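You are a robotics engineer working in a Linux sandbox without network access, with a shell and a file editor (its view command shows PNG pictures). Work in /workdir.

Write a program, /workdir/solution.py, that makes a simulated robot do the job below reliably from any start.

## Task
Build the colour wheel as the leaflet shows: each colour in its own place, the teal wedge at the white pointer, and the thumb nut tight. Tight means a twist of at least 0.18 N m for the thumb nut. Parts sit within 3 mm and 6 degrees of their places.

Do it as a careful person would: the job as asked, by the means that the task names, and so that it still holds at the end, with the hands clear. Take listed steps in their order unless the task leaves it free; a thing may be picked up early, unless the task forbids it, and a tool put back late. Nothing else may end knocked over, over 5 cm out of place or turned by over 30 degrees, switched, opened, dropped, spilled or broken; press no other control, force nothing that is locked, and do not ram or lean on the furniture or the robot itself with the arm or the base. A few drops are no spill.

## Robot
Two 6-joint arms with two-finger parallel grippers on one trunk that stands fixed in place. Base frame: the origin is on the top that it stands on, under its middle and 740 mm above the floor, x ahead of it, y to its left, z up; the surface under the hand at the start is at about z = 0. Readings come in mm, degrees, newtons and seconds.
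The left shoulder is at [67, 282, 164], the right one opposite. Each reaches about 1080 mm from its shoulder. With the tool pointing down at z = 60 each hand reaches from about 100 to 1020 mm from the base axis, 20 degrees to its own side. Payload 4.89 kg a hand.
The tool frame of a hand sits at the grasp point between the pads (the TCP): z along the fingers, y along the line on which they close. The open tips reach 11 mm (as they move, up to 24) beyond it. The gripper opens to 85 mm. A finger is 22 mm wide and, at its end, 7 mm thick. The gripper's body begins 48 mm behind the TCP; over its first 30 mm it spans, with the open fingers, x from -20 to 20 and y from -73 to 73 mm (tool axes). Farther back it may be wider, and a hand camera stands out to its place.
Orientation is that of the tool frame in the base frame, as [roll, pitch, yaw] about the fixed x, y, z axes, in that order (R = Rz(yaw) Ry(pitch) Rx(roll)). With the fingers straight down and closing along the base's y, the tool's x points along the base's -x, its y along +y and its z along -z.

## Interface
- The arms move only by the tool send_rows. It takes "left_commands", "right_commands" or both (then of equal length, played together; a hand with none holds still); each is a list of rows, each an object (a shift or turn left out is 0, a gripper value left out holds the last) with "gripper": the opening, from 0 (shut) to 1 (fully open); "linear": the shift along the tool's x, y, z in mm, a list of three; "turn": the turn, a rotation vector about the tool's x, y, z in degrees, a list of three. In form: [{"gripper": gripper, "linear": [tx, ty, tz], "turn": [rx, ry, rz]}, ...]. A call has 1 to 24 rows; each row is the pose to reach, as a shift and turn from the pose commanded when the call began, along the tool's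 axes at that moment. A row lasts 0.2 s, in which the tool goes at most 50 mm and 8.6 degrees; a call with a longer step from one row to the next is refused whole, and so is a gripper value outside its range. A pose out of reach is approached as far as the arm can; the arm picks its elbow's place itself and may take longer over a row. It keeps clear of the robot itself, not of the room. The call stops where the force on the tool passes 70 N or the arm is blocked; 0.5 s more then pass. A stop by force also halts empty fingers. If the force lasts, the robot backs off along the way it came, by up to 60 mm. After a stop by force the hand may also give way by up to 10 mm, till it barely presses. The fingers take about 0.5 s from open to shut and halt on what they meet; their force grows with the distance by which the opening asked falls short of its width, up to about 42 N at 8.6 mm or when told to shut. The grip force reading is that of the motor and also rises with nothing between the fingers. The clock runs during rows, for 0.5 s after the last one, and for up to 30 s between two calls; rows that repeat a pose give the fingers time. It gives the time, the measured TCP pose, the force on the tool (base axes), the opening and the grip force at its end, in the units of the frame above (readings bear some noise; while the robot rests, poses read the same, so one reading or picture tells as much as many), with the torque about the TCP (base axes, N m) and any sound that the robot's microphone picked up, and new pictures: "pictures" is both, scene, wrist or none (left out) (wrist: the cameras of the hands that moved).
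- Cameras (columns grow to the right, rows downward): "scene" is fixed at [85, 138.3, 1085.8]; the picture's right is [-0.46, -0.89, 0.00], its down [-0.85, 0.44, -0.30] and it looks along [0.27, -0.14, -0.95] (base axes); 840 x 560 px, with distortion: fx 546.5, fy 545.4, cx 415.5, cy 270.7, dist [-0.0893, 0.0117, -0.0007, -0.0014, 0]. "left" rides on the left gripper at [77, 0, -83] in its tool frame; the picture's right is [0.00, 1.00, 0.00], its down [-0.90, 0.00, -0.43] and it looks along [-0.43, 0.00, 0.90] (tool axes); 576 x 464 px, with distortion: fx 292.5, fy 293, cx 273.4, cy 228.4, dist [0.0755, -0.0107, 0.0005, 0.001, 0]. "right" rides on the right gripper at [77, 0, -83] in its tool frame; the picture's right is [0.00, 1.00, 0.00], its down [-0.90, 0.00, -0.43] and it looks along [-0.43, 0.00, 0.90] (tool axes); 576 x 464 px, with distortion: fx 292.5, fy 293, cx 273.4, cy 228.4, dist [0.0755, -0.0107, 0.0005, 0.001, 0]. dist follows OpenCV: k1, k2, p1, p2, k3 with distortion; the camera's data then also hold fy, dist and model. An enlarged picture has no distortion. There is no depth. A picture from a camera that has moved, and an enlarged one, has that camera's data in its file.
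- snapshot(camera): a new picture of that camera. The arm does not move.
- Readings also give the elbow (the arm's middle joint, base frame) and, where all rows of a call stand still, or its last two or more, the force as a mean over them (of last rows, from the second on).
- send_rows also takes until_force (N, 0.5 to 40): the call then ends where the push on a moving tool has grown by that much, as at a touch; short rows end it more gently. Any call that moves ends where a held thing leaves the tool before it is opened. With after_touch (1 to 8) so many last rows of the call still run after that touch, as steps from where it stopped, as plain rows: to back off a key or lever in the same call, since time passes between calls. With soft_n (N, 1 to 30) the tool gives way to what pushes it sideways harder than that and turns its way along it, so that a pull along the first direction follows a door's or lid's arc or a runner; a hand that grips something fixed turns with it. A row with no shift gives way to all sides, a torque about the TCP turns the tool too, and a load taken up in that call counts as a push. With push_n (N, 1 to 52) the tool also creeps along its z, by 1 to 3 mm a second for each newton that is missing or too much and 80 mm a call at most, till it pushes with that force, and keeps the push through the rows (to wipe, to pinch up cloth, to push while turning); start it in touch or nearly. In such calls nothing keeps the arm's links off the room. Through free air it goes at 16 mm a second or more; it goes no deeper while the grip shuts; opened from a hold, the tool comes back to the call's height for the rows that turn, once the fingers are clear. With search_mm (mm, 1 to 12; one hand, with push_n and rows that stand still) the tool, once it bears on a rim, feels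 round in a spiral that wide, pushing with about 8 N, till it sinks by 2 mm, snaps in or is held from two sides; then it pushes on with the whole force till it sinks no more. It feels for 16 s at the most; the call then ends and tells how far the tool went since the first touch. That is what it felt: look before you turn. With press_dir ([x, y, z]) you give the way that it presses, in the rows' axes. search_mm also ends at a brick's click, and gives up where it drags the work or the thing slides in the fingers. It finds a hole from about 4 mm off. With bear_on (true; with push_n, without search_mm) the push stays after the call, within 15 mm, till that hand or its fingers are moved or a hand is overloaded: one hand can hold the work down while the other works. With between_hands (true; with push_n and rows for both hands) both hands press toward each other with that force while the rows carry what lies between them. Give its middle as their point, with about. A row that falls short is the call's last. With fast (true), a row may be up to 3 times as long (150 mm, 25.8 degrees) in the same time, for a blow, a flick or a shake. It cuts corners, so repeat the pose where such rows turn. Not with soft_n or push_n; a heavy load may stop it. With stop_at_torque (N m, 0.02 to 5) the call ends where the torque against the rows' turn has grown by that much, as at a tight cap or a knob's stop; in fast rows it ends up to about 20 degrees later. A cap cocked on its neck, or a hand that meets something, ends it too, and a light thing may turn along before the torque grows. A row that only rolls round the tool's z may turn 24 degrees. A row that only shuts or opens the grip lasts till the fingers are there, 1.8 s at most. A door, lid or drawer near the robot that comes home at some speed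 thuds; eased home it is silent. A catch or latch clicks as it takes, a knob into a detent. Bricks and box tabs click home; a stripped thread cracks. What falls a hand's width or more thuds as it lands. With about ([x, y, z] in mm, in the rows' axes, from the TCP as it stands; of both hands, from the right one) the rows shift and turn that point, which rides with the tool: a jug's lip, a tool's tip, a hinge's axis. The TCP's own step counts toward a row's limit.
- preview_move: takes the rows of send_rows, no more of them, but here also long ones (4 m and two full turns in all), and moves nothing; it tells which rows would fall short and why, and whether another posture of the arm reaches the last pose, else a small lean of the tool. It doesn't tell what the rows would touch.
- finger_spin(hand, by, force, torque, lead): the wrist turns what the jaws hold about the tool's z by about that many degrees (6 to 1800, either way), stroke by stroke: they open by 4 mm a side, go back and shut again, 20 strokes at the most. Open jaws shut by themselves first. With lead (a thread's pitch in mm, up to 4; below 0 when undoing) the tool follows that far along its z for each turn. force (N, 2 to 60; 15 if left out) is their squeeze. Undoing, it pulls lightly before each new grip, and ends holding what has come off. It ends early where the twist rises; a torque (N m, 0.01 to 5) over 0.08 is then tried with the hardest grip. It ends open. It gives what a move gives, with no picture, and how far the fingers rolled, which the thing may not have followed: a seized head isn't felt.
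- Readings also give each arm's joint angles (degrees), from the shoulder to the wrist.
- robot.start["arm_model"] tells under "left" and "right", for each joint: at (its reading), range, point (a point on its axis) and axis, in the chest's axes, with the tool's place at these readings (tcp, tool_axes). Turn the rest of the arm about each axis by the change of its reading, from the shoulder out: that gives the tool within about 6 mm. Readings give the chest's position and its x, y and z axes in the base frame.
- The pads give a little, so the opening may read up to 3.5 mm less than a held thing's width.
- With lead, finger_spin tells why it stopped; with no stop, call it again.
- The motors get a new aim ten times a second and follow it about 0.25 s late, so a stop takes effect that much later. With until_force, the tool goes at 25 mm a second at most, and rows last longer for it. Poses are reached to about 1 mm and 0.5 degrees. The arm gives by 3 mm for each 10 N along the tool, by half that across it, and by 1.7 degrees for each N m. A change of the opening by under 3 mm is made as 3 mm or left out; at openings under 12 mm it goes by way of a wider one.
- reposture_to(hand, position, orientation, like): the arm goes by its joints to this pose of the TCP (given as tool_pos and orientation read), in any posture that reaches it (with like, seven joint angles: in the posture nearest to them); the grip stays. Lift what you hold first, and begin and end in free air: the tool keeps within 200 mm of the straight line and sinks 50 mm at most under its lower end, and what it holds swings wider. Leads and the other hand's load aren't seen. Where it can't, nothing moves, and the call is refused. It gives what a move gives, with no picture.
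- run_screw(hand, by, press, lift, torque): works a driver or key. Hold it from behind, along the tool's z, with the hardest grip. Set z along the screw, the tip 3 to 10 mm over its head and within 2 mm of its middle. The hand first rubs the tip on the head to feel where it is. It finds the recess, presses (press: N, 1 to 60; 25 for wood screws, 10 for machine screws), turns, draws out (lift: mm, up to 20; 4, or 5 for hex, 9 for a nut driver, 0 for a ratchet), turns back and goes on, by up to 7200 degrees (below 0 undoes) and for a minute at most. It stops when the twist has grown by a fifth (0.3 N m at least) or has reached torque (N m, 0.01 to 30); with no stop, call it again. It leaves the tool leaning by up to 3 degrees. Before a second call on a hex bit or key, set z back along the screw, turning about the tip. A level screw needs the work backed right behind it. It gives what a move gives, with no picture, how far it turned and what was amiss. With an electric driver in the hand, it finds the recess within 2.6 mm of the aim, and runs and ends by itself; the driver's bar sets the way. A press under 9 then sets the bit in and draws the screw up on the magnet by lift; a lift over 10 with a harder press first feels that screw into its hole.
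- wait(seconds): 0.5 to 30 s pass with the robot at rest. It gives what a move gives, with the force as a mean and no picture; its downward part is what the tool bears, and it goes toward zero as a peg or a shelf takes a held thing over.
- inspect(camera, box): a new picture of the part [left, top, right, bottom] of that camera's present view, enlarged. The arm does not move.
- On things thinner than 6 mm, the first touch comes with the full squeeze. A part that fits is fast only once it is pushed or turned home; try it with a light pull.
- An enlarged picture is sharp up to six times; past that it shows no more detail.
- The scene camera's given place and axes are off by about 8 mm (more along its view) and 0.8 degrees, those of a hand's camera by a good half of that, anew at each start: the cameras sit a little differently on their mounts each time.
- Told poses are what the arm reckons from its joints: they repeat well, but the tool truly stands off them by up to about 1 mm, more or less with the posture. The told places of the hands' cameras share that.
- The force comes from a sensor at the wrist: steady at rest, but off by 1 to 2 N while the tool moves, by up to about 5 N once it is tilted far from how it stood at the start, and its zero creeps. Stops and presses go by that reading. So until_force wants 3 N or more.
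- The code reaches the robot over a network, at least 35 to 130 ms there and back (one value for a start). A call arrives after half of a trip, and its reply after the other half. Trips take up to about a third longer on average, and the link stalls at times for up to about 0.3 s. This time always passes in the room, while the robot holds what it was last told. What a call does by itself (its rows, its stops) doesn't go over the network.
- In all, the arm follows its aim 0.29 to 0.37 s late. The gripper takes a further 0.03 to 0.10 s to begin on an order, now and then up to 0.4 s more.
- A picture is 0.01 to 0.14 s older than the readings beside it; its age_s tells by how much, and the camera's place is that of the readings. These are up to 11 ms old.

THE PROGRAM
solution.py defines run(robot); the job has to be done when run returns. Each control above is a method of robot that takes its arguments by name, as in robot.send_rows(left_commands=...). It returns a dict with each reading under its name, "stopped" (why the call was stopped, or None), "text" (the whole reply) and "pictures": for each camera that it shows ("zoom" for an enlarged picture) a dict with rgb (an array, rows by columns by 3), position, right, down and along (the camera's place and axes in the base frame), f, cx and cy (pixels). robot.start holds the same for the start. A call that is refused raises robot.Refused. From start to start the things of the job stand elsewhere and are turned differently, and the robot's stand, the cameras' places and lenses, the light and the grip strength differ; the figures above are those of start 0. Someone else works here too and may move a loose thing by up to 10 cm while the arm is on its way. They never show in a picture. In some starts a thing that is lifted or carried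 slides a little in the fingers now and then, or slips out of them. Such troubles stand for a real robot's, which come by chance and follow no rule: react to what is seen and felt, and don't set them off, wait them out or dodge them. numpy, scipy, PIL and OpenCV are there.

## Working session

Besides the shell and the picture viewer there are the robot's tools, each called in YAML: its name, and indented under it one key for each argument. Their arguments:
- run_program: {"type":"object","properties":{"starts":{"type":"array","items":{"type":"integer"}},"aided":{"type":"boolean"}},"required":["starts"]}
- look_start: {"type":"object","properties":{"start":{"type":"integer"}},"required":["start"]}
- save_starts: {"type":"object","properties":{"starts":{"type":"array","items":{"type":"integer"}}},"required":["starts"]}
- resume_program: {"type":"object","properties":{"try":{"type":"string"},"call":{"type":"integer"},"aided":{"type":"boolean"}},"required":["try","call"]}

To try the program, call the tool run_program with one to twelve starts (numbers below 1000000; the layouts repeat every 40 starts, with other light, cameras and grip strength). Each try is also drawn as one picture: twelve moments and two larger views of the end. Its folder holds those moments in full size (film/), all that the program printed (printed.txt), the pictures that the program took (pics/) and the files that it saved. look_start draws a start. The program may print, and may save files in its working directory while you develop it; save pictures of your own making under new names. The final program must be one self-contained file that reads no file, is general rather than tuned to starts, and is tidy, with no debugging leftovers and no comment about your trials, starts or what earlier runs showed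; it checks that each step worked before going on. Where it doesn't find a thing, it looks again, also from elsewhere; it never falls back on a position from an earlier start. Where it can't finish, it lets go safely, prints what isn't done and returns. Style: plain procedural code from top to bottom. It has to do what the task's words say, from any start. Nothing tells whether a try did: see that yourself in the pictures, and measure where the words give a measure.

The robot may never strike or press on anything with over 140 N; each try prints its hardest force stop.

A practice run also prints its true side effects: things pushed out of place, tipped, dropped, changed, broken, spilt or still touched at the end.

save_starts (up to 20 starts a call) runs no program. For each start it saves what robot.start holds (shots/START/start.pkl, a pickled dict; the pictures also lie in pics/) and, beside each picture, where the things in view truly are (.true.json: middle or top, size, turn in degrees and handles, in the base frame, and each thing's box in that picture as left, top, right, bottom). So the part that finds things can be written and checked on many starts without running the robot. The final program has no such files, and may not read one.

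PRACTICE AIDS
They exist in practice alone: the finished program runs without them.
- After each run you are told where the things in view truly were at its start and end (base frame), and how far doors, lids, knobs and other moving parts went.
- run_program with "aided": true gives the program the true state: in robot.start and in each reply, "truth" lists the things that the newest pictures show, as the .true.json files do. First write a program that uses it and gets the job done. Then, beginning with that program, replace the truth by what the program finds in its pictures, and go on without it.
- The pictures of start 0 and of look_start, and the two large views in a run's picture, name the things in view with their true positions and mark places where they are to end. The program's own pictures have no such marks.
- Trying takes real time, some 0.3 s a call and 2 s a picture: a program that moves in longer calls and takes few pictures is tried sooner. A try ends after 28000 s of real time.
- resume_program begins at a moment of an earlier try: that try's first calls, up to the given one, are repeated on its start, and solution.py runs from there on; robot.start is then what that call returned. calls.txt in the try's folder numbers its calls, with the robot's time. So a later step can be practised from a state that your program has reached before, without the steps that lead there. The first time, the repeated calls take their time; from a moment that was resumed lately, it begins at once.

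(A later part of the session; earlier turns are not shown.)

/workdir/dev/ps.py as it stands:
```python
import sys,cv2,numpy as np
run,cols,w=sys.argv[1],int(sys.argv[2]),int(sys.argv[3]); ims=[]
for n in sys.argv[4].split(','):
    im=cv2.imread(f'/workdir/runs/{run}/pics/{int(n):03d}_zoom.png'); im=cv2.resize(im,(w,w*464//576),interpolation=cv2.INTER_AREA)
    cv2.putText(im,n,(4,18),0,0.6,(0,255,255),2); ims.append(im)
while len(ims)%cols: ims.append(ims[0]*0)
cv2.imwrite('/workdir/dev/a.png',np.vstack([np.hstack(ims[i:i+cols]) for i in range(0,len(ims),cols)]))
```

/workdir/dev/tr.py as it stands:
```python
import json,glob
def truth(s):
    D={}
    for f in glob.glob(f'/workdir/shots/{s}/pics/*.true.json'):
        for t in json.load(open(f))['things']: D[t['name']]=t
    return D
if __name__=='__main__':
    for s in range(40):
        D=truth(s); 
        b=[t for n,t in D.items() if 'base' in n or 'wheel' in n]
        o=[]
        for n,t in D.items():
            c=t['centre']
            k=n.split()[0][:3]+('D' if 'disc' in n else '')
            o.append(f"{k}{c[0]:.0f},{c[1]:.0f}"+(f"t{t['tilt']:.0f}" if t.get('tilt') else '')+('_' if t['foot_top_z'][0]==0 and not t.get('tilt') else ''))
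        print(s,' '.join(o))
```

View /workdir/runs/045_start434/film.png

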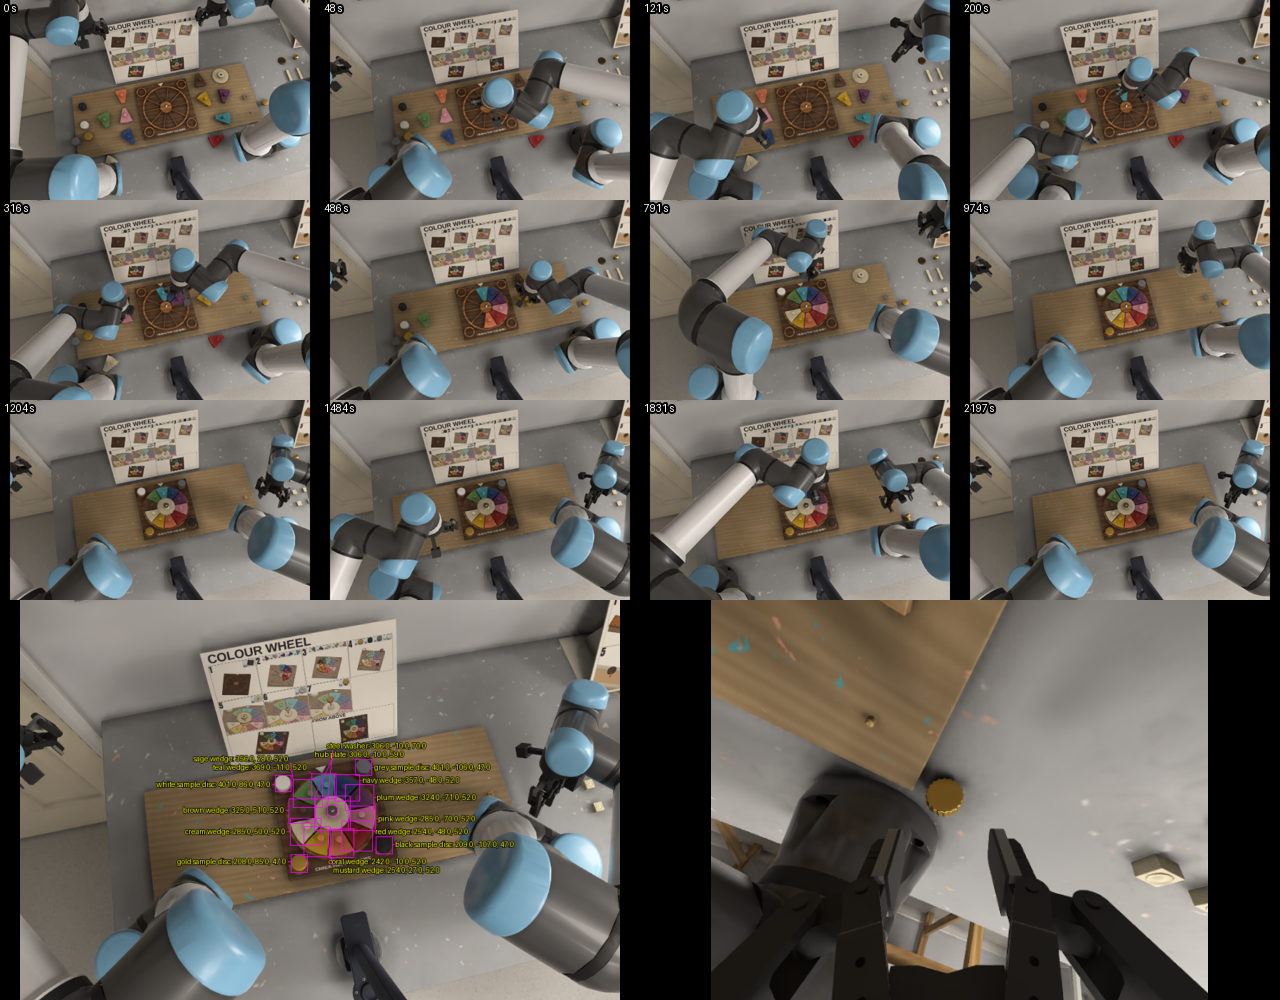

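```bash
cd /workdir; cat dev/src/g_job.py; ls runs/045_start434/pics | wc -l; ls runs/045_start434/pics | grep png | tr '\n' ' ' | cut -c1-6000
```

```text
# ---------------------------------------------------------------- the job

def attempt(name):
    """Takes a part to its seat or, if it lies too awkwardly for that, to a better rest. Tells whether it is seated."""
    if name == "washer" and slide_out(S.things[name]):
        return False
    plan = plan_grasp(name)
    if plan is None or not take(name, plan):
        return False
    hand, thing = plan.hand, S.things[name]
    on_stud = thing.kind in ("hub", "washer", "nut") and norm((thing.pose - S.wheel.pose)[:2, 3]) < 5
    started = on_stud and thing.kind == "nut"
    free = started or rise(hand, max((96 if on_stud else 80) - thing.pose[2, 3], 30))
    if started or (free and plan.rest is None and put_in(hand, name)):
        fast = thing.kind != "nut" or tighten(hand, thing)
        let_go(hand, thing.width + 10)
        return fast and (check_seat(hand, name) or in_seat(name))
    if free and holds(hand, thing) and plan.rest is None:
        S.misses.append((hand, posture(hand)))
        free = rise(hand, 45)
    if free and holds(hand, thing):
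        put_down(hand, thing, plan.rest or 0)
    elif holds(hand, thing):  # it is caught on something
        thing.pose = tool(hand) @ thing.held
        let_go(hand, thing.width + SPARE)
    if width(hand) > thing.width + 4:
        if plan.rest is None:
            overview()
        return False
    thing.pose = tool(hand) @ thing.held  # it has slipped out: look first under where the hand was
    thing.pose[2, 3] = min(grounds_near(middle_of(thing), 0))
    over_seat = norm((thing.pose - S.wheel.pose @ seat_of(name))[:2, 3]) < 15
    if over_seat and name == "washer" and width(hand) > 2:
        tip_over(hand)
    return over_seat and thing.kind != "nut" and in_seat(name)


def install(name):
    """Brings one part into its seat, with as many fresh looks and grasps as that takes."""
    S.looks, S.misses = [], []
    for tries in range(1, 15):
        if not find_part(name):
            S.upset.add(name)
            return
        if attempt(name):
            S.seated.append(name)
            note_wheel(S.wheel.pose)
            return
        if tries % 5 == 0:  # the find may be a mistaken one
            del S.things[name]


def review(names):
    """Looks over the whole wheel, and strikes out those of the parts that are not in their seats."""
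    view = overview()
    for name in names:
        if name in S.seated and not ((view and shows_seated(view, name)) or in_seat(name) or out_of_time()):
            S.seated.remove(name)


def install_all(names):
    """Seats these parts; one that fails gets another go when the others are out of the way."""
    for _ in range(3):
        for name in names:
            if name not in S.seated:
                install(name)
        review(names)
        if all(name in S.seated for name in names):
            return True
    return False


def build():
    if not locate_wheel():
        return
    for hand in SIDE:
        calibrate(hand)
    if not S.hands:
        return
    survey()
    wedges, discs, stack = list(KIT)[:10], list(KIT)[10:14], list(KIT)[14:]
    for names in wedges, discs, *([name] for name in stack), discs:
        if not install_all(names):
            break
    for hand in SIDE:
        if abs(tool(hand)[1, 3] - S.wheel.pose[1, 3]) < 250:
            travel(hand, parks(hand)[0])


def begin(robot):
    S.robot, S.now = robot, robot.start
    S.aim = {hand: tool(hand) for hand in SIDE}
    S.mount = {hand: inv(tool(hand)) @ camera_of(robot.start["pictures"][hand]) for hand in SIDE}
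    S.skew = {hand: np.eye(4) for hand in SIDE}
    S.board_tones = {hand: np.zeros(3) for hand in SIDE}
    S.wheel, S.board, S.pointer, S.things, S.upset = Record(kind="wheel"), None, 0.0, {}, set()
    S.hands, S.seated, S.looks, S.misses = [], [], [], []


def run(robot):
    begin(robot)
    try:
        build()
    except robot.Refused as refusal:
        print("The robot refused a step:", refusal)
        for hand in SIDE:
            if width(hand) < 40:  # it may hold a part: set that down on whatever is under it
                feel(hand, up(30 - tool(hand)[2, 3]) @ S.aim[hand], 4)
                let_go(hand, width(hand) + SPARE)
    missing = [name for name in KIT if name not in S.seated]
    print("Not done: " + ", ".join(missing) if missing else "The wheel is built and the thumb nut is tight.")
650
000_left.png 000_right.png 000_scene.png 004_zoom.png 009_zoom.png 014_zoom.png 019_zoom.png 023_zoom.png 033_zoom.png 037_zoom.png 042_zoom.png 047_zoom.png 052_zoom.png 057_zoom.png 062_zoom.png 067_zoom.png 072_zoom.png 077_zoom.png 082_zoom.png 087_zoom.png 092_zoom.png 097_zoom.png 1000_zoom.png 1004_zoom.png 1008_zoom.png 1013_zoom.png 1019_zoom.png 1024_zoom.png 1029_zoom.png 1033_zoom.png 1037_zoom.png 1041_zoom.png 1046_zoom.png 1050_zoom.png 1059_zoom.png 1063_zoom.png 1068_zoom.png 1074_zoom.png 1078_zoom.png 1083_zoom.png 1087_zoom.png 1091_zoom.png 1095_zoom.png 1099_zoom.png 1105_zoom.png 110_zoom.png 1110_zoom.png 1114_zoom.png 1119_zoom.png 1123_zoom.png 1128_zoom.png 112_zoom.png 1132_zoom.png 1136_zoom.png 1141_zoom.png 1145_zoom.png 1149_zoom.png 1153_zoom.png 1159_zoom.png 115_zoom.png 1163_zoom.png 1167_zoom.png 1171_zoom.png 1175_zoom.png 117_zoom.png 1180_zoom.png 1184_zoom.png 1189_zoom.png 1195_zoom.png 1204_zoom.png 1208_zoom.png 1214_zoom.png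 1221_zoom.png 1226_zoom.png 1231_zoom.png 1235_zoom.png 1239_zoom.png 1248_zoom.png 1252_zoom.png 1256_zoom.png 1261_zoom.png 1265_zoom.png 1269_zoom.png 1273_zoom.png 1279_zoom.png 1283_zoom.png 1287_zoom.png 1291_zoom.png 1295_zoom.png 129_zoom.png 1304_zoom.png 1308_zoom.png 1313_zoom.png 1319_zoom.png 131_zoom.png 1324_zoom.png 1329_zoom.png 1336_zoom.png 1342_zoom.png 1350_zoom.png 1354_zoom.png 1358_zoom.png 1362_zoom.png 1366_zoom.png 136_zoom.png 1372_zoom.png 1377_zoom.png 1381_zoom.png 1388_zoom.png 1393_zoom.png 1398_zoom.png 1402_zoom.png 1407_zoom.png 140_zoom.png 1411_zoom.png 1416_zoom.png 1420_zoom.png 1424_zoom.png 1428_zoom.png 1432_zoom.png 1436_zoom.png 1440_zoom.png 1447_zoom.png 1451_zoom.png 1455_zoom.png 1461_zoom.png 1466_zoom.png 1477_zoom.png 1481_zoom.png 1486_zoom.png 1490_zoom.png 1495_zoom.png 1499_zoom.png 1504_zoom.png 1508_zoom.png 1513_zoom.png 1517_zoom.png 1522_zoom.png 1526_zoom.png 1530_zoom.png 1534_zoom.png 1538_zoom.png 1544_zoom.png 1548_zoom.png 1552_zoom.png 1556_zoom.png 1560_zoom.png 1569_zoom.png 1573_zoom.png 157_zoom.png 1587_zoom.png 1591_zoom.png 1598_zoom.png 159_zoom.png 1603_zoom.png 1610_zoom.png 1614_zoom.png 1619_zoom.png 162_zoom.png 164_zoom.png 174_zoom.png 177_zoom.png 181_zoom.png 185_zoom.png 200_zoom.png 202_zoom.png 205_zoom.png 207_zoom.png 218_zoom.png 220_zoom.png 225_zoom.png 229_zoom.png 245_zoom.png 247_zoom.png 251_zoom.png 253_zoom.png 263_zoom.png 265_zoom.png 272_zoom.png 277_zoom.png 288_zoom.png 290_zoom.png 294_zoom.png 296_zoom.png 303_zoom.png 305_zoom.png 309_zoom.png 314_zoom.png 329_zoom.png 331_zoom.png 334_zoom.png 336_zoom.png 343_zoom.png 345_zoom.png 354_zoom.png 358_zoom.png 372_zoom.png 374_zoom.png 377_zoom.png 379_zoom.png 390_zoom.png 392_zoom.png 396_zoom.png 403_zoom.png 415_zoom.png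 417_zoom.png 420_zoom.png 422_zoom.png 433_zoom.png 435_zoom.png 439_zoom.png 443_zoom.png 457_zoom.png 459_zoom.png 462_zoom.png 464_zoom.png 474_zoom.png 476_zoom.png 482_zoom.png 486_zoom.png 498_zoom.png 500_zoom.png 503_zoom.png 505_zoom.png 515_zoom.png 517_zoom.png 521_zoom.png 526_zoom.png 530_zoom.png 547_zoom.png 549_zoom.png 552_zoom.png 554_zoom.png 565_zoom.png 567_zoom.png 571_zoom.png 575_zoom.png 588_zoom.png 590_zoom.png 593_zoom.png 595_zoom.png 606_zoom.png 608_zoom.png 612_zoom.png 616_zoom.png 632_zoom.png 634_zoom.png 637_zoom.png 639_zoom.png 651_zoom.png 653_zoom.png 657_zoom.png 661_zoom.png 672_zoom.png 674_zoom.png 677_zoom.png 679_zoom.png 688_zoom.png 690_zoom.png 694_zoom.png 701_zoom.png 703_zoom.png 705_zoom.png 709_zoom.png 711_zoom.png 713_zoom.png 717_zoom.png 721_zoom.png 733_zoom.png 735_zoom.png 738_zoom.png 740_zoom.png 750_zoom.png 752_zoom.png 756_zoom.png 760_zoom.png 764_zoom.png 776_zoom.png 778_zoom.png 781_zoom.png 783_zoom.png 793_zoom.png 795_zoom.png 799_zoom.png 803_zoom.png 807_zoom.png 820_zoom.png 824_zoom.png 829_zoom.png 833_zoom.png 838_zoom.png 842_zoom.png 846_zoom.png 850_zoom.png 856_zoom.png 861_zoom.png 867_zoom.png 872_zoom.png 876_zoom.png 880_zoom.png 884_zoom.png 888_zoom.png 892_zoom.png 896_zoom.png 902_zoom.png 906_zoom.png 910_zoom.png 915_zoom.png 919_zoom.png 924_zoom.png 929_zoom.png 934_zoom.png 938_zoom.png 943_zoom.png 950_zoom.png 955_zoom.png 959_zoom.png 964_zoom.png 969_zoom.png 973_zoom.png 977_zoom.png 981_zoom.png 985_zoom.png 989_zoom.png 996_zoom.png 
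```

```bash
cd /workdir; python3 dev/ps.py 045_start434 5 320 52,57,62,67,72,77,82,87,92,97,756,760,764,799,803,807,820,824,829,833; python3 -c "
import sys; sys.path.insert(0,'dev')
from tr import *
t=truth(34)
for k in (t.items() if isinstance(t,dict) else t): print(k)
" 2>&1 | cut -c1-200; sed -n '735,800p' runs/045_start434/calls.txt | cut -c1-150
```

```text
('teal wedge', {'name': 'teal wedge', 'centre': [206.0, -256.0, 28.0], 'size': [57.0, 69.0, 31.0], 'yaw': 164.0, 'tilt': 0, 'foot_top_z': [12.0, 43.0]})
('navy wedge', {'name': 'navy wedge', 'centre': [208.0, 179.0, 28.0], 'size': [57.0, 69.0, 31.0], 'yaw': -65.0, 'tilt': 0, 'foot_top_z': [12.0, 43.0]})
('plum wedge', {'name': 'plum wedge', 'centre': [308.0, -294.0, 28.0], 'size': [57.0, 69.0, 31.0], 'yaw': -110.0, 'tilt': 0, 'foot_top_z': [12.0, 43.0]})
('pink wedge', {'name': 'pink wedge', 'centre': [312.0, 180.0, 28.0], 'size': [57.0, 69.0, 31.0], 'yaw': 90.0, 'tilt': 0, 'foot_top_z': [12.0, 43.0]})
('red wedge', {'name': 'red wedge', 'centre': [117.0, -205.0, 16.0], 'size': [57.0, 69.0, 31.0], 'yaw': 14.0, 'tilt': 0, 'foot_top_z': [0.0, 31.0]})
('coral wedge', {'name': 'coral wedge', 'centre': [408.0, 180.0, 28.0], 'size': [57.0, 69.0, 31.0], 'yaw': -90.0, 'tilt': 0, 'foot_top_z': [12.0, 43.0], 'box': [246, 1, 295, 77]})
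('mustard wedge', {'name': 'mustard wedge', 'centre': [308.0, -201.0, 28.0], 'size': [57.0, 69.0, 31.0], 'yaw': -65.0, 'tilt': 0, 'foot_top_z': [12.0, 43.0]})
('cream wedge', {'name': 'cream wedge', 'centre': [110.0, 288.0, 16.0], 'size': [57.0, 69.0, 31.0], 'yaw': -134.0, 'tilt': 0, 'foot_top_z': [0.0, 31.0]})
('brown wedge', {'name': 'brown wedge', 'centre': [412.0, -200.0, 28.0], 'size': [57.0, 69.0, 31.0], 'yaw': 90.0, 'tilt': 0, 'foot_top_z': [12.0, 43.0]})
('sage wedge', {'name': 'sage wedge', 'centre': [308.0, 275.0, 28.0], 'size': [57.0, 69.0, 31.0], 'yaw': -80.0, 'tilt': 0, 'foot_top_z': [12.0, 43.0]})
('white sample disc', {'name': 'white sample disc', 'centre': [305.0, 370.0, 23.0], 'size': [36.0, 36.0, 22.0], 'yaw': -90.0, 'tilt': 0, 'foot_top_z': [12.0, 34.0]})
('grey sample disc', {'name': 'grey sample disc', 'centre': [238.0, 417.0, 23.0], 'size': [36.0, 36.0, 22.0], 'yaw': 6.0, 'tilt': 0, 'foot_top_z': [12.0, 34.0]})
('black sample disc', {'name': 'black sample disc', 'centre': [395.0, 370.0, 23.0], 'size': [36.0, 36.0, 22.0], 'yaw': -90.0, 'tilt': 0, 'foot_top_z': [12.0, 34.0], 'box': [423, -2, 469, 45]})
('gold sample disc', {'name': 'gold sample disc', 'centre': [249.0, 358.0, 23.0], 'size': [36.0, 36.0, 22.0], 'yaw': 79.0, 'tilt': 0, 'foot_top_z': [12.0, 34.0]})
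('hub plate', {'name': 'hub plate', 'centre': [415.0, -310.0, 21.0], 'size': [80.0, 80.0, 18.0], 'yaw': -90.0, 'tilt': 0, 'foot_top_z': [12.0, 30.0]})
('steel washer', {'name': 'steel washer', 'centre': [280.0, -395.0, 22.0], 'size': [24.0, 24.0, 4.0], 'yaw': -90.0, 'tilt': 0, 'foot_top_z': [20.0, 24.0]})
735 1055.1 s wait
736 1056.4 s send_rows
737 1058.0 s send_rows
738 1059.1 s wait
739 1059.2 s inspect
740 1060.4 s wait
741 1060.5 s inspect
742 1061.0 s preview_move
743 1062.4 s send_rows
744 1063.5 s wait
745 1063.7 s inspect
746 1064.1 s preview_move
747 1068.1 s send_rows
748 1069.2 s wait
749 1069.3 s inspect
750 1070.7 s preview_move
751 1074.0 s send_rows
752 1075.2 s wait
753 1075.3 s inspect
754 1075.4 s preview_move
755 1076.4 s send_rows
756 1079.1 s send_rows
757 1080.9 s send_rows
758 1082.8 s send_rows
759 1083.0 s preview_move
760 1086.8 s send_rows
761 1087.9 s wait
762 1088.2 s preview_move
763 1091.2 s send_rows
764 1092.3 s wait
765 1092.4 s inspect
766 1093.7 s preview_move
767 1097.1 s send_rows
768 1098.2 s wait
769 1098.3 s inspect
770 1098.5 s preview_move
771 1098.8 s preview_move
772 1102.9 s send_rows
773 1104.0 s wait
774 1104.2 s inspect
775 1105.4 s preview_move
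776 1108.0 s send_rows
777 1109.1 s wait
778 1109.2 s inspect
779 1109.4 s preview_move
780 1109.7 s preview_move
781 1111.5 s send_rows
782 1112.6 s wait
783 1112.7 s inspect
784 1114.0 s preview_move
785 1115.6 s send_rows
786 1116.7 s wait
787 1116.8 s inspect
788 1118.1 s preview_move
789 1119.8 s send_rows
790 1121.0 s wait
791 1121.1 s inspect
792 1122.4 s preview_move
793 1124.1 s send_rows
794 1125.2 s wait
795 1125.4 s inspect
796 1126.8 s preview_move
797 1127.7 s send_rows
798 1130.8 s send_rows
799 1132.0 s send_rows
800 1133.1 s wait
```

View /workdir/dev/a.png

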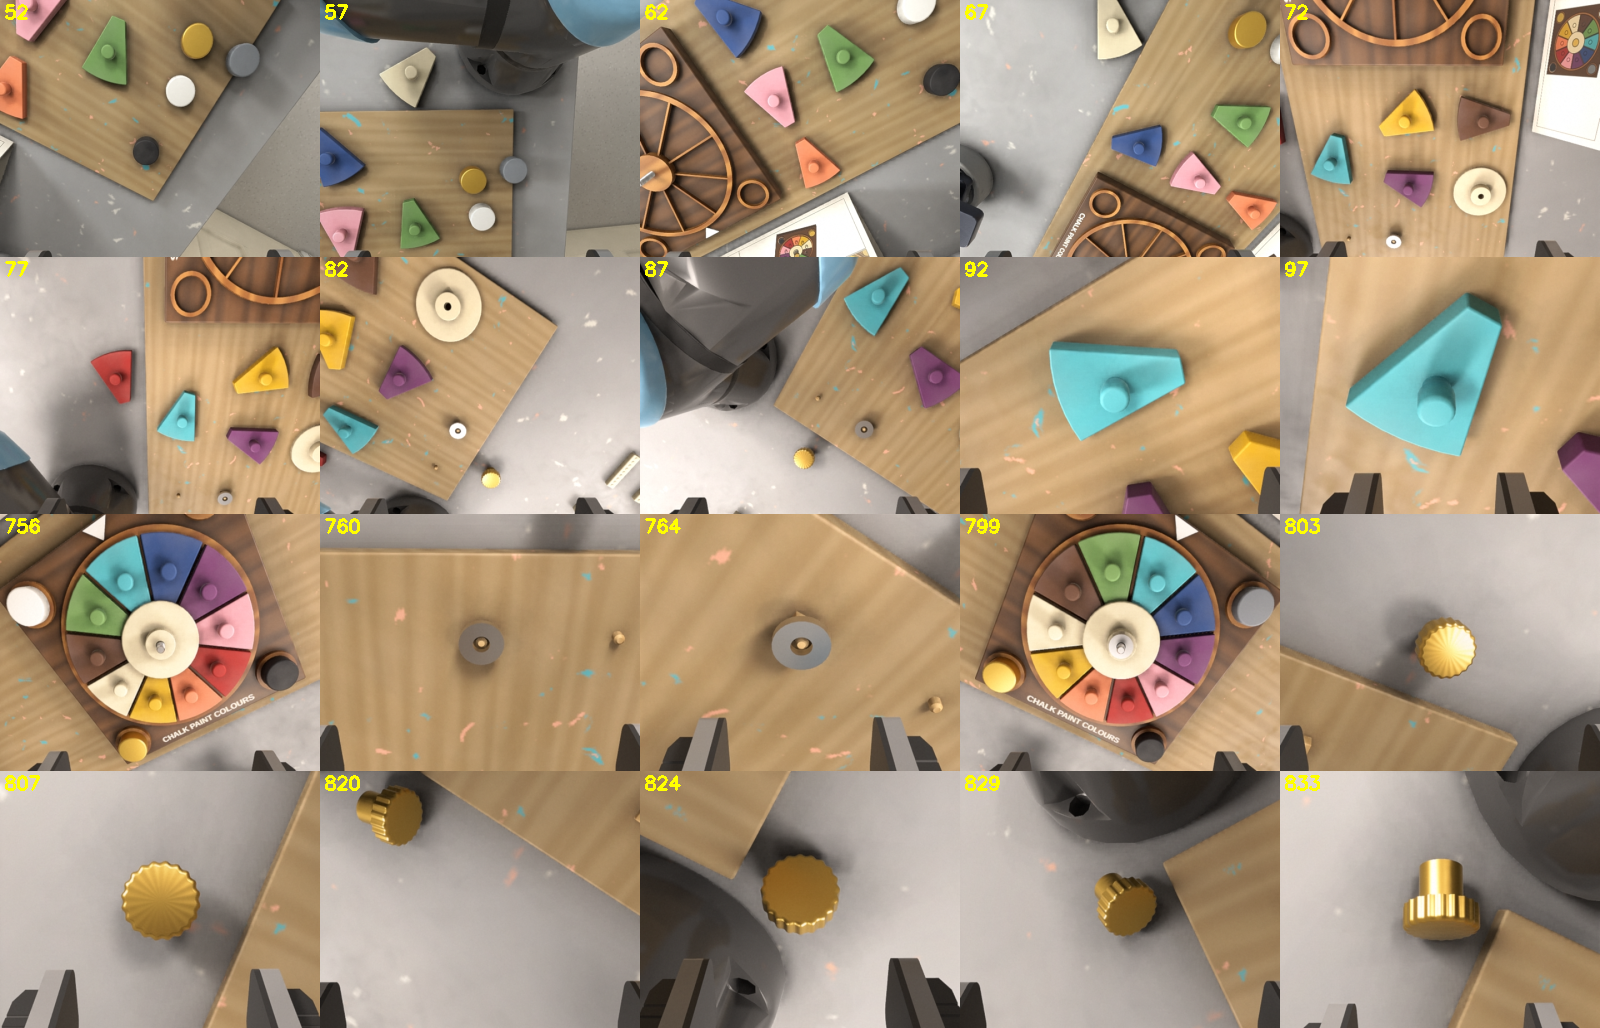

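```bash
cd /workdir; cat dev/src/e_search.py
```

```text
# ---------------------------------------------------------------- finding the wheel and the parts

def look(target, distance, span=None, hands=None, wrist=None):
    """A picture of the target by the hand that gets there best, with its wrist near the angles given."""
    if out_of_time():
        return None
    options = [(hand, *lookouts(hand, target, distance)) for hand in hands or S.hands]
    for hand, postures, cost in sorted(options, key=lambda option: option[2].min()):
        if wrist is not None:
            cost = cost + np.abs(postures[:, 3:] - wrist).sum(1)
        if go_to_best(hand, postures, cost):
            S.looks.append((hand, posture(hand)))
            return photograph(hand, target, span)
    settle()
    return None


def yaw_of(at):
    return np.degrees(np.arctan2(at[1, 0], at[0, 0]))


def locate_wheel():
    """Looks over the table until the wheel shows."""
    for hand, x, y in [("left", 340, 190), ("right", 340, -120), ("left", 340, 400), ("left", 300, 50),
                       ("right", 340, -380), ("left", 450, 250), ("right", 450, -200)]:
        view = look(np.array([x, y, 0.0]), 460, hands=[hand])
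        at = view and find_wheel(view, np.arange(-88, 90, 4))
        if at is not None:
            S.wheel.pose = S.board = pose(at[:3, 3] * (1, 1, 0), yaw_of(at) * Z)
            S.things["wheel"] = S.wheel
            return True
    return False


def note_pointer(view, at):
    """Adds to the count of how much lighter the wheel is at its far mark than at its near one."""
    marks = np.array([[x, y, 37] for x in (114, 116, 118) for y in (-4, -2, 0, 2, 4)])
    marks = apply(at @ turns(Z, [0, 180]), marks)
    if in_sight(view, marks.reshape(-1, 3)).all():
        far, near = np.percentile(sample(view.tones, project(view, marks))[..., 0], 20, axis=1)
        S.pointer += far - near


def calibrate(hand):
    """Learns how a hand's camera sits on its mount, from the wheel as seen with the wrist turned various ways."""
    sightings = []
    for wrist in (0, 90, -110), (20, 90, -40), (-10, 105, 40), (0, 75, 110), (0, 90, 0), (-20, 80, -70):
        view = look(apply(S.wheel.pose, 44 * Z)[0], 290, 340, [hand], wrist)
        at = view and find_wheel(view, yaw_of(S.wheel.pose) + np.array([-1.5, 0, 1.5]))
        if at is not None:
            note_pointer(view, at)
            sightings.append((view.told, inv(view.camera) @ at))
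        if len(sightings) == 4:
            break
    else:
        return
    marks = 100 * spoke([0, 90, 180, 270]) + 44 * Z

    def misfit(values):
        skew, wheel = pose(values[:3], values[3:6]), pose(values[6:9], values[9:])
        apart = [apply(told @ skew @ seen, marks) - apply(wheel, marks) for told, seen in sightings]
        return np.r_[np.ravel(apart), values[:11] / (8, 8, 8, 1, 1, 1, np.inf, np.inf, 0.3, 0.05, 0.05)]

    values = least_squares(misfit, np.r_[np.zeros(6), S.wheel.pose[:3, 3], turn_of(S.wheel.pose)]).x
    S.skew[hand] = pose(values[:3], values[3:6])
    S.wheel.pose = S.board = pose(values[6:9], values[9:])
    S.hands.append(hand)


def seat_of(name):
    """A part's seat in the wheel's frame."""
    return turns(Z, 180 * (S.pointer < 0)) @ SEATS[name]


def note_wheel(at):
    """Notes where the wheel stands now, and with it the parts that it holds."""
    S.wheel.pose = pose(at[:3, 3], yaw_of(at) * Z)
    for name in S.seated:
        S.things[name].pose = S.wheel.pose @ seat_of(name)


def all_but(thing):
    return [other for other in S.things.values() if other is not thing]


def see_wheel(view):
    """Measures where the wheel stands now, as a push may shift it a little. Tells whether it shows."""
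    best = None, 0
    for shift in 0 * Z, *(2 * spoke([0, 90, 180, 270])):
        guess = pose(shift) @ S.wheel.pose
        best = best_of([best, fit(view, "wheel", guess, 2.5, (1.5, 1.5, 0.1, 0.3), all_but(S.wheel))])
        if best[1] > 0.58:
            break
    if best[1] > 0.42:
        note_wheel(best[0])
    return best[1] > 0.42


def overview():
    """A picture of the whole wheel from above, which is sought anew if it has been moved."""
    for distance in 290, 400, 400:
        view = look(apply(S.wheel.pose, 44 * Z)[0], distance, 1.2 * distance)
        if view is None or see_wheel(view):
            return view
        at = find_wheel(view, yaw_of(S.wheel.pose) + np.arange(-40, 41, 4))
        if at is not None:
            note_wheel(at)
    return None


def take_in(finds, names, least):
    """Shares out the kit's names among the finds and notes where the named parts lie. Tells whether all do."""
    table = np.zeros((len(KIT), len(finds)))
    for row, name in enumerate(KIT):
        for column, find in enumerate(finds):
            stayed = name in S.things and norm(middle_of(find) - middle_of(S.things[name])) < 18
            tumbled = find.kind == "wedge" and tilt_of(find.pose) > 40  # so it is the one that has been dropped
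            table[row, column] = max(worth(find, name) + 0.1 * stayed, 0) * (name in names or not tumbled)
    named = {list(KIT)[row]: finds[column] for row, column in zip(*linear_sum_assignment(-table))}
    found = {name: named[name] for name in names if name in named and worth(named[name], name) > least}
    S.things.update(found)
    return len(found) == len(names)


def places(xs, ys):
    return apply(S.board, np.array([(x, y, 20) for y in ys for x in xs]))


def survey():
    """Looks over the board on both sides of the wheel and notes the parts."""
    finds = []
    for target in places((50, -130), (380, 200, -200, -380)):
        view = look(target, 380, 440)
        finds += detect(view, SEARCHES) if view else []
    take_in(distinct(finds), KIT, 0.12)


def mimics(view, find, poses):
    """Whether a find may be a wedge or a seat at one of the poses, as a wedge's plain underside fits those as well."""
    eye = view.camera[:3, 3]
    apart = segment_distance(poses[:, :3, 3] + 10 * Z, eye, 2 * find.pose[:3, 3] - eye)
    return tilt_of(find.pose) > 135 and ((apart < 16) & (poses[:, :3, 0] @ find.pose[:3, 0] > 0.75)).any()


def finds_of(view, name, grounds):
    """What a picture shows of this part's kind; if the part may have been upset, also however it has tumbled."""
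    kind = KIT[name][0]
    searches, tumbles = ([search for search in table if search[0] == kind] for table in (SEARCHES, TUMBLES))
    finds = [find for ground in grounds for find in detect(view, searches, ground)]
    if kind == "nut" and name in S.upset:
        finds += [find for ground in grounds for find in toppled_nuts(view, ground)]
    if name not in S.upset or not tumbles or (kind == "wedge" and any(worth(find, name) > 0.35 for find in finds)):
        return distinct(finds)
    tumbled = [find for ground in grounds for find in detect(view, tumbles, ground, name)]
    alike = np.array([find.pose for find in finds] + [S.wheel.pose @ seat_of(other) for other in list(KIT)[:10]])
    return distinct(finds + [find for find in tumbled if kind != "wedge" or not mimics(view, find, alike)])


def spot(name, target, distance, span, least):
    """Looks for one part around the target; on the wheel too, if it may have been dropped there."""
    view = look(target, distance, span)
    grounds = grounds_near(target, span / 2) if name in S.upset else [8]
    return view is not None and take_in(finds_of(view, name, grounds), [name], least)


def find_part(name):
    """Looks closely at a part. If it is not where it was, looks round that place and then everywhere, twice."""
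    targets = [*places((50, -130), (380, 200, 0, -200, -380)), *places((-40, -240), (470, 290, 100, -100, -290, -470))]
    if name in S.things:
        last = middle_of(S.things[name])
        if spot(name, last, 210, 170, 0.15):
            return True
        targets = [last, last] + sorted(targets, key=lambda target: norm(target - last))
    return any(spot(name, target, 360, 380, least) and spot(name, middle_of(S.things[name]), 210, 170, least)
               for least in (0.25, 0.1) for target in targets)


def shows_seated(view, name):
    """Whether a picture shows a part in its seat."""
    thing, seat = S.things[name], S.wheel.pose @ seat_of(name)
    at, score = fit(view, thing.kind, seat, 2, (1.5, 0.3, 0.5, 1.5), all_but(thing))
    return score > 0.48 and norm((at - seat)[:3, 3]) < 2.2


def check_seat(hand, name):
    """Looks from where a hand stands whether a part lies in its seat."""
    kind = KIT[name][0]
    see_wheel(photograph(hand))
    middle = apply(S.wheel.pose @ seat_of(name), SHAPES[kind].middle)[0]
    return shows_seated(photograph(hand, middle, 3.6 * SHAPES[kind].radius), name)


def in_seat(name):
    """Whether a part lies in its seat, as two out of three close looks from different sides tell."""
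    middle, votes = apply(S.wheel.pose @ seat_of(name), SHAPES[KIT[name][0]].middle)[0], []
    while votes.count(True) < 2 and votes.count(False) < 2:
        view = look(middle, 210, 300)
        votes.append(bool(view and check_seat(view.hand, name)))
    return votes[-1]
```

```bash
cd /workdir; python3 - <<'E'
import glob,re
r='runs/045_start434'
fs=sorted(int(re.findall(r'(\d+)_zoom',f)[0]) for f in glob.glob(r+'/pics/*_zoom.png'))
calls=[l.split() for l in open(r+'/calls.txt')]
ins=[c for c in calls if c[3]=='inspect']
m={int(c[0]):f for c,f in zip(ins,fs)}
for c in calls:
    if 680<=int(c[0])<=735: print(' '.join(c), m.get(int(c[0]),''))
E
cat dev/src/f_handling.py
```

```text
680 978.2 s inspect 733
681 979.4 s wait 
682 979.5 s inspect 735
683 981.0 s send_rows 
684 982.1 s wait 
685 982.2 s inspect 738
686 983.3 s wait 
687 983.6 s inspect 740
688 986.4 s send_rows 
689 989.2 s send_rows 
690 992.0 s send_rows 
691 997.0 s send_rows 
692 998.4 s send_rows 
693 999.5 s wait 
694 1000.9 s send_rows 
695 1002.4 s send_rows 
696 1003.6 s wait 
697 1003.7 s inspect 750
698 1004.9 s wait 
699 1005.0 s inspect 752
700 1005.4 s preview_move 
701 1006.8 s send_rows 
702 1007.9 s wait 
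703 1008.0 s inspect 756
704 1008.4 s preview_move 
705 1012.4 s send_rows 
706 1013.5 s wait 
707 1013.6 s inspect 760
708 1014.9 s preview_move 
709 1016.6 s send_rows 
710 1017.8 s wait 
711 1017.9 s inspect 764
712 1018.0 s preview_move 
713 1019.0 s send_rows 
714 1021.7 s send_rows 
715 1023.5 s send_rows 
716 1024.8 s send_rows 
717 1025.0 s preview_move 
718 1028.1 s send_rows 
719 1028.3 s preview_move 
720 1032.0 s send_rows 
721 1033.2 s wait 
722 1033.3 s inspect 776
723 1034.4 s wait 
724 1034.6 s inspect 778
725 1036.4 s send_rows 
726 1037.5 s wait 
727 1037.6 s inspect 781
728 1038.8 s wait 
729 1038.9 s inspect 783
730 1041.7 s send_rows 
731 1044.5 s send_rows 
732 1047.3 s send_rows 
733 1050.1 s send_rows 
734 1053.9 s send_rows 
735 1055.1 s wait 


# ---------------------------------------------------------------- choosing a grasp

SPINS = turns(Z, np.arange(0, 360, 15))
SPARE = 16  # how much wider than a part the fingers open to come round it
BACK = pose(-70 * Z)  # from a grasp to where the hand stands off and looks
SIDE_GRIPS = {"disc": (11, 36, 22), "nut": (20, 30, 27)}  # for a part that lies: where to hold it, its width and length


def grasp_at(at, across, depth, cost, spins=SPINS, end=0, lean=90, shallow=False):
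    """A grasp whose fingertips reach depth beyond a pose in the part's frame; it may also be spun about the part."""
    return Record(tools=spins @ at @ up(depth - tip_of(across)), width=across, cost=cost + 8 * shallow,
                  end=end, lean=lean, shallow=shallow)


def grasps(kind):
    """The ways to hold a part: from one of its ends or, if it has toppled, from the side or at its edges."""
    for end, across, depth in SHAPES[kind].grips:
        for lean in 0, 12, -12, 25, -25, 38, -38, 50, -50:
            at = up(depth + end * dot(np.abs(spoke(lean)), (8, 11, 0))) @ turns(Y, 90 + 90 * end + lean)
            yield grasp_at(at, across, 8, abs(lean) / 3, end=end, lean=lean, shallow=0 < depth < 3)
    if kind in SIDE_GRIPS:
        height, diameter, length = SIDE_GRIPS[kind]
        for roll in 0, 180:
            for lean in 70, 90, 110:
                yield grasp_at(up(height) @ turns(Y, lean) @ turns(Z, roll), diameter, 5, 15)
            for depth in 5, -1:
                yield grasp_at(up(length / 2) @ turns(Y, 90) @ turns(Z, roll + 90), length, depth, 20 - depth)
    for roll in turns(Z, [0, 180]) if kind == "wedge" else ():
        for x, across, sign in (-8, 41, 1), (22, 57, -1):
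            for lean in 0, 30, 55, 80:
                yield grasp_at(pose((x, 0, 5)) @ turns(Y, sign * lean) @ roll, across, 8, 15, SPINS[:1], -1, lean)
        for side in 1, -1:
            for way in 78, 108, 138:
                at = pose((19, -19 * side, 7)) @ turns(Z, way * side - 90) @ turns(X, -90) @ roll
                yield grasp_at(at, 14, 7, 15, SPINS[:1])


def work_effort(hand, tools, across, thing):
    """How unhandy it is to take or leave a part with the tool at each of these poses."""
    slant = tilt_of(DOWN @ tools)
    cost = np.where(slant < 56, slant / 3, np.inf) + sameness(hand, postures_of(hand, tools), S.misses)
    for at, opening in ((tools, across + SPARE), (tools, across), (tools @ BACK, across + SPARE),
                        (tools @ up(-25), across + SPARE), (up(12) @ tools @ up(-12), across)):
        free = np.isfinite(cost)
        if free.any():
            cost[free] += effort(hand, postures_of(hand, at[free]), opening, posture(hand), ignore=thing) / 3
    return cost


def rests(hand, thing, tilt):
    """Poses with this tilt in which a part could be left on free spots of the board, handy to be taken up again."""
    body, aslant = SHAPES[thing.kind], 0 < tilt < 180
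    spots = places((-70, -20, 30, 80), (-350, -300, -250, -200, 200, 250, 300, 350))
    room = np.min([norm((spots - middle_of(other))[:, :2], axis=1) - SHAPES[other.kind].radius
                   for other in all_but(thing)], axis=0) - body.radius
    cost = np.abs(postures_of(hand, pose(spots) @ DOWN)[:, 1] - 380) + 5 * np.maximum(70 - room, 0)
    best = [k for k in np.argsort(cost) if room[k] > -20][:6]
    lying = turns(Z, np.arange(0, 360, 30) if aslant else [0]) @ turns(Y, tilt) @ pose(-body.middle)
    poses = (pose(spots[best])[:, None] @ lying).reshape(-1, 1, 4, 4) @ SPINS
    poses = up(BOARD_TOP - apply(poses, body.corners)[..., 2].min(-1)) @ poses
    again = np.min([work_effort(hand, poses[:, :1] @ grasp.tools[::6], grasp.width, thing).min(1)
                    for grasp in grasps(thing.kind)
                    if grasp.end == (-1 if tilt == 180 else 1) and abs(grasp.lean) == 50 * aslant], axis=0)
    return poses[[k for k in np.argsort(again) if again[k] < again.min() + 25][:24 if aslant else 3]].reshape(-1, 4, 4)


def rolled_level(thing):
    """A part's pose; a round part is taken as rolled about its axis so that its y is level."""
    if thing.kind == "wedge":
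        return thing.pose
    axis = thing.pose[:3, 2]
    return pose(thing.pose[:3, 3]) @ turns(Z, np.degrees(np.arctan2(axis[1], axis[0]))) @ turns(Y, tilt_of(thing.pose))


def plan_grasp(name):
    """The best grasp that takes a part to its seat, or else to a rest from which it is easier to take.

    A wedge that is left aslant on the board tips back on to its base.
    """
    thing, best = S.things[name], Record(cost=np.inf)
    part, seat, options = rolled_level(thing), S.wheel.pose @ seat_of(name), []
    for hand in S.hands:
        for grasp in grasps(thing.kind):
            cost = work_effort(hand, part @ grasp.tools, grasp.width, thing) + grasp.cost
            if np.isfinite(cost).any():
                options.append((hand, grasp, cost))
    options.sort(key=lambda option: option[2].min())
    aslant = [(50, 200), (70, 280)] if thing.kind == "wedge" else [(90, 240)]
    for tilt, detour in (None, 0), (0, 110), *aslant, (180, 420):
        goals = {}
        for hand, grasp, cost in options:
            if cost.min() + detour > best.cost or (tilt is None and thing.kind == "nut" and grasp.lean):
                continue
            if tilt is not None and hand not in goals:
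                goals[hand] = rests(hand, thing, tilt)
            tools = seat @ grasp.tools if tilt is None else goals[hand] @ grasp.tools[0]
            there = work_effort(hand, up(5) @ tools, grasp.width, thing)
            cost = cost + detour + (there if tilt is None and thing.kind == "wedge" else there.min(initial=np.inf))
            if cost.min() < best.cost:
                best = Record(cost=cost.min(), hand=hand, width=grasp.width, rest=tilt, part=part,
                              tool=grasp.tools[cost.argmin()], shallow=grasp.shallow)
    return best if np.isfinite(best.cost) else None


# ---------------------------------------------------------------- taking a part and setting it down

def holds(hand, thing):
    return -4.5 < width(hand) - thing.width < 3


def feel(hand, goal, step, force=5):
    """Moves slowly toward the goal and stops at a touch. Tells whether it got there untouched."""
    return straight(hand, goal, step, until_force=force)


def rise(hand, height):
    """Lifts the tool by that much or by less, aslant where the robot is in the way. Tells whether it came up freely."""
    for share in 1, 0.4:
        for lean in 0, 0.5, 1, 4:
            way = Z - lean * S.aim[hand][:3, 2]
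            path = line(S.aim[hand], pose(share * height * way / way[2]) @ S.aim[hand], 12)
            if in_reach(hand, path):
                return send(hand, path, until_force=7)
    return True


def let_go(hand, opening):
    """Opens the fingers and draws the hand back."""
    set_fingers(hand, opening)
    straight(hand, S.aim[hand] @ BACK, 18)


def take(name, plan):
    """Stands off from a part, looks where it lies now and grips it."""
    hand, thing = plan.hand, S.things[name]
    standoff, there = postures_of(hand, plan.part @ plan.tool @ np.array([BACK, np.eye(4)]))
    S.misses.append((hand, there))
    if not (make_way(hand, [standoff, there]) and travel(hand, standoff, plan.width + SPARE)):
        return False
    view, level = photograph(hand, middle_of(thing), 130), abs(plan.part[2, 2]) > 0.999
    at, score = fit(view, thing.kind, plan.part, 4, (2, 0.7, 0.2, 5) if level else (2, 2, 8, 8))
    goal = at @ plan.tool
    if score < 0.45 or norm((at - plan.part)[:3, 3]) > 8 or not in_reach(hand, line(S.aim[hand], goal, 15)):
        return False
    thing.pose, thing.width = at, plan.width
    S.upset.add(name)
    straight(hand, goal @ up(-45))
    deeper = up(3.5 * plan.shallow)  # a shallow grip feels for the surface that the part lies on
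    clear = feel(hand, goal @ up(-6), 4, 7) and feel(hand, goal @ deeper, 1.2)
    if (inv(goal) @ S.aim[hand])[2, 3] < -3.5:
        straight(hand, goal @ BACK, 15)
        return False
    if plan.shallow or not clear:  # the tips reach farther as they shut, so the arm needs time to give
        for spare in np.linspace(SPARE, 0, 6)[1:]:
            set_fingers(hand, plan.width + spare)
    set_fingers(hand, 0)
    if not holds(hand, thing):
        let_go(hand, plan.width + SPARE)
        return False
    if thing.kind == "washer" and "stand" not in S.things:
        S.things["stand"] = Record(kind="washer", pose=at)
    thing.held = inv(S.aim[hand]) @ at
    S.misses.pop()
    return True


def slide_out(washer):
    """Slides the washer outward under the shut fingertips if it lies among the knobs, where no grip has room."""
    x, y, z = apply(inv(S.wheel.pose), washer.pose[:3, 3])[0]
    if not (42 < np.hypot(x, y) < 80 and z < 62):
        return False
    lane = S.wheel.pose @ turns(Z, 18 + 36 * (np.degrees(np.arctan2(y, x)) // 36))
    x, y, z = apply(inv(lane), washer.pose[:3, 3])[0]
    start = max(x + 3, 54)  # clear of the hub plate
    tools = lane @ pose((start, y - np.clip(y, -6, 6), z + 65)) @ turns(Z, [0, 180]) @ DOWN
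    for hand in S.hands:
        postures = postures_of(hand, tools)
        if go_to_best(hand, postures, effort(hand, postures, 85, posture(hand))):
            set_fingers(hand, 0)
            feel(hand, up(-48) @ S.aim[hand], 2.4)
            press(hand, push_n=6)
            for radius in start, 94:
                shift = (apply(lane, radius * X)[0] - tool(hand)[:3, 3]) * (1, 1, 0)
                straight(hand, pose(shift) @ S.aim[hand], 3, push_n=6)
                S.aim[hand] = tool(hand)
            straight(hand, S.aim[hand] @ BACK, 18)
            return True
    return False


def tip_over(hand):
    """Brushes across above the stud, as a washer that has turned on edge in the fingers stays standing beside it."""
    set_fingers(hand, 40)
    lowest = apply(tool(hand), hand_balls(40)[:, :3])[:, 2].min()
    above = up(S.wheel.pose[2, 3] + 86.5 - lowest) @ S.aim[hand]
    for shift in 0, 34, -34, 0:
        feel(hand, pose(shift * above[:3, 1] * (1, 1, 0)) @ above, 3)


def carry(hand, thing, goals, height):
    """Carries a part to that height over the handiest of the goals, and gives that goal."""
    tools = goals @ inv(thing.held)
    cost = work_effort(hand, up(5) @ tools, thing.width, thing)
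    load = thing, apply(thing.held, SHAPES[thing.kind].corners[::3])
    for k in np.argsort(cost)[:4]:
        if np.isfinite(cost[k]) and holds(hand, thing):
            above, there = postures_of(hand, up([height, 0]) @ tools[k])
            if make_way(hand, [above, there]) and travel(hand, above, load=load):
                return goals[k]
            S.misses.append((hand, there))
    return None


def see_held(hand, thing):
    """Measures how a part sits in the fingers now. Tells whether it is there."""
    thing.pose = tool(hand) @ thing.held
    if not holds(hand, thing):
        return False
    view = photograph(hand, middle_of(thing), 2.6 * SHAPES[thing.kind].radius + 20)
    at, score = fit(view, thing.kind, view.tool @ thing.held, 3, (3, 3, 3, 5))
    if score < 0.55:
        slid = [view.tool @ pose(shift) @ thing.held @ pose(turn=lean * thing.held[1, :3])
                for shift in (0 * Z, 5 * Z, 5 * X, -5 * X) for lean in (0, -10, 10)]
        at, score = best_of([(at, score + 0.05)] + [fit(view, thing.kind, guess, 4, (4, 4, 8, 8)) for guess in slid])
    if score > 0.35:
        thing.pose, thing.held = at, inv(view.tool) @ at
    return score > 0.35


def has_room(hand, thing, goal):
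    """Whether the hand can set a part at the goal and draw back, as the part now sits in the fingers."""
    tools = up(5) @ goal @ inv(thing.held) @ np.array([np.eye(4), BACK])
    own, rest = gaps(hand, postures_of(hand, tools), thing.width, ignore=thing)
    return own.min() > -5 and rest.min() > -3


def put_down(hand, thing, tilt):
    """Lays a held part on a free spot of the board or, failing that, on whatever is right under it."""
    goal = carry(hand, thing, rests(hand, thing, tilt), 50)
    if not holds(hand, thing):
        return
    if see_held(hand, thing) and goal is not None and has_room(hand, thing, goal):
        straight(hand, up(14) @ goal @ inv(thing.held), 12)
    lowest = apply(S.aim[hand] @ thing.held, SHAPES[thing.kind].corners)[:, 2].min()
    feel(hand, up(-lowest - 3) @ S.aim[hand], max(lowest / 20, 1.2))
    thing.pose = tool(hand) @ thing.held
    let_go(hand, thing.width + SPARE)


def home_in(hand, goal):
    """Comes down to goal from one side, again and again with a better aim, until the tool reads right."""
    aim = goal
    for _ in range(4):
        way = up([6, 6, 6, 6, 6, 4.5, 3, 1.5, 0, 0]) @ aim
        way[1:3] = pose(2 * spoke(posture(hand)[0] + 90)) @ way[1:3]
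        if not send(hand, way, until_force=6):
            return
        miss = (tool(hand) - goal)[:3, 3]
        if norm(miss[:2]) < 0.3:
            return
        aim = pose(-miss) @ aim


def press(hand, **options):
    """Presses lightly where the tool stands."""
    S.now = S.robot.send_rows(**{hand + "_commands": [{"linear": [0, 0, 0]}] * 4}, **options)
    S.aim[hand] = tool(hand)


def put_in(hand, name):
    """Lines a held part up over its seat by eye and lowers it in by feel. Tells whether it went in."""
    thing, seat = S.things[name], seat_of(name)
    entry = (43.5 if thing.kind in ("wedge", "disc") else 84) - seat[2, 3]
    short = {"washer": 7, "nut": 9.3}.get(thing.kind, 3)  # how far over its seat it may stop: on the pads or the thread
    goals = S.wheel.pose @ (seat[None] if thing.kind == "wedge" else seat @ SPINS)
    goal = carry(hand, thing, goals, max(entry + 20, 44))
    seat = goal if goal is None else inv(S.wheel.pose) @ goal
    if goal is None or not (see_held(hand, thing) and see_wheel(photograph(hand))):
        return False
    for radius in 2, 3, 4:
        if not (holds(hand, thing) and has_room(hand, thing, S.wheel.pose @ seat)):
            return False
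        feel(hand, up(entry + 7.5) @ S.wheel.pose @ seat @ inv(thing.held), 5)
        if not (see_held(hand, thing) and has_room(hand, thing, S.wheel.pose @ seat)):
            return False
        see_wheel(photograph(hand))
        goal = S.wheel.pose @ seat @ inv(thing.held)
        home_in(hand, up(entry + 2) @ goal)
        feel(hand, up(goal[2, 3] - 2 - tool(hand)[2, 3]) @ S.aim[hand], 1 + entry / 50)
        touched = tool(hand)[2, 3] - goal[2, 3]
        if thing.kind == "nut" and holds(hand, thing):  # it may hang on the stud's chamfer
            press(hand, push_n=6)
        if tool(hand)[2, 3] - goal[2, 3] > short and holds(hand, thing):
            press(hand, push_n=8, search_mm=radius, press_dir=(-S.aim[hand][2, :3]).tolist())
        height = tool(hand)[2, 3] - goal[2, 3]
        if height < short or (thing.kind == "nut" and height < touched - 2.2):
            thing.pose = tool(hand) @ thing.held
            return holds(hand, thing)
    return False


def twist(hand, nut):
    """Turns the nut on with the hardest grip, a little at a time. Tells whether that takes a firm twist."""
    straight(hand, S.aim[hand] @ turns(Z, -30))
    idle, torques = S.now[hand + "_wrist_torque"][2], []
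    set_fingers(hand, 0)
    for _ in range(14):
        straight(hand, S.aim[hand] @ turns(Z, 2))
        torques.append(S.now[hand + "_wrist_torque"][2] - idle)
        if len(torques) > 2 and not 0.07 < np.median(torques[-3:]) < 0.34:
            break
    return holds(hand, nut) and np.sort(torques)[-2] > 0.26


def tighten(hand, nut):
    """Runs the nut down its stud and pulls it tight. Tells whether it is."""
    for _ in range(6):
        S.now = S.robot.finger_spin(hand=hand, by=1800, force=15, torque=0.3, lead=1.25)
        S.aim[hand] = tool(hand)
        if twist(hand, nut):
            return True
        if not holds(hand, nut):
            break
    return False
```

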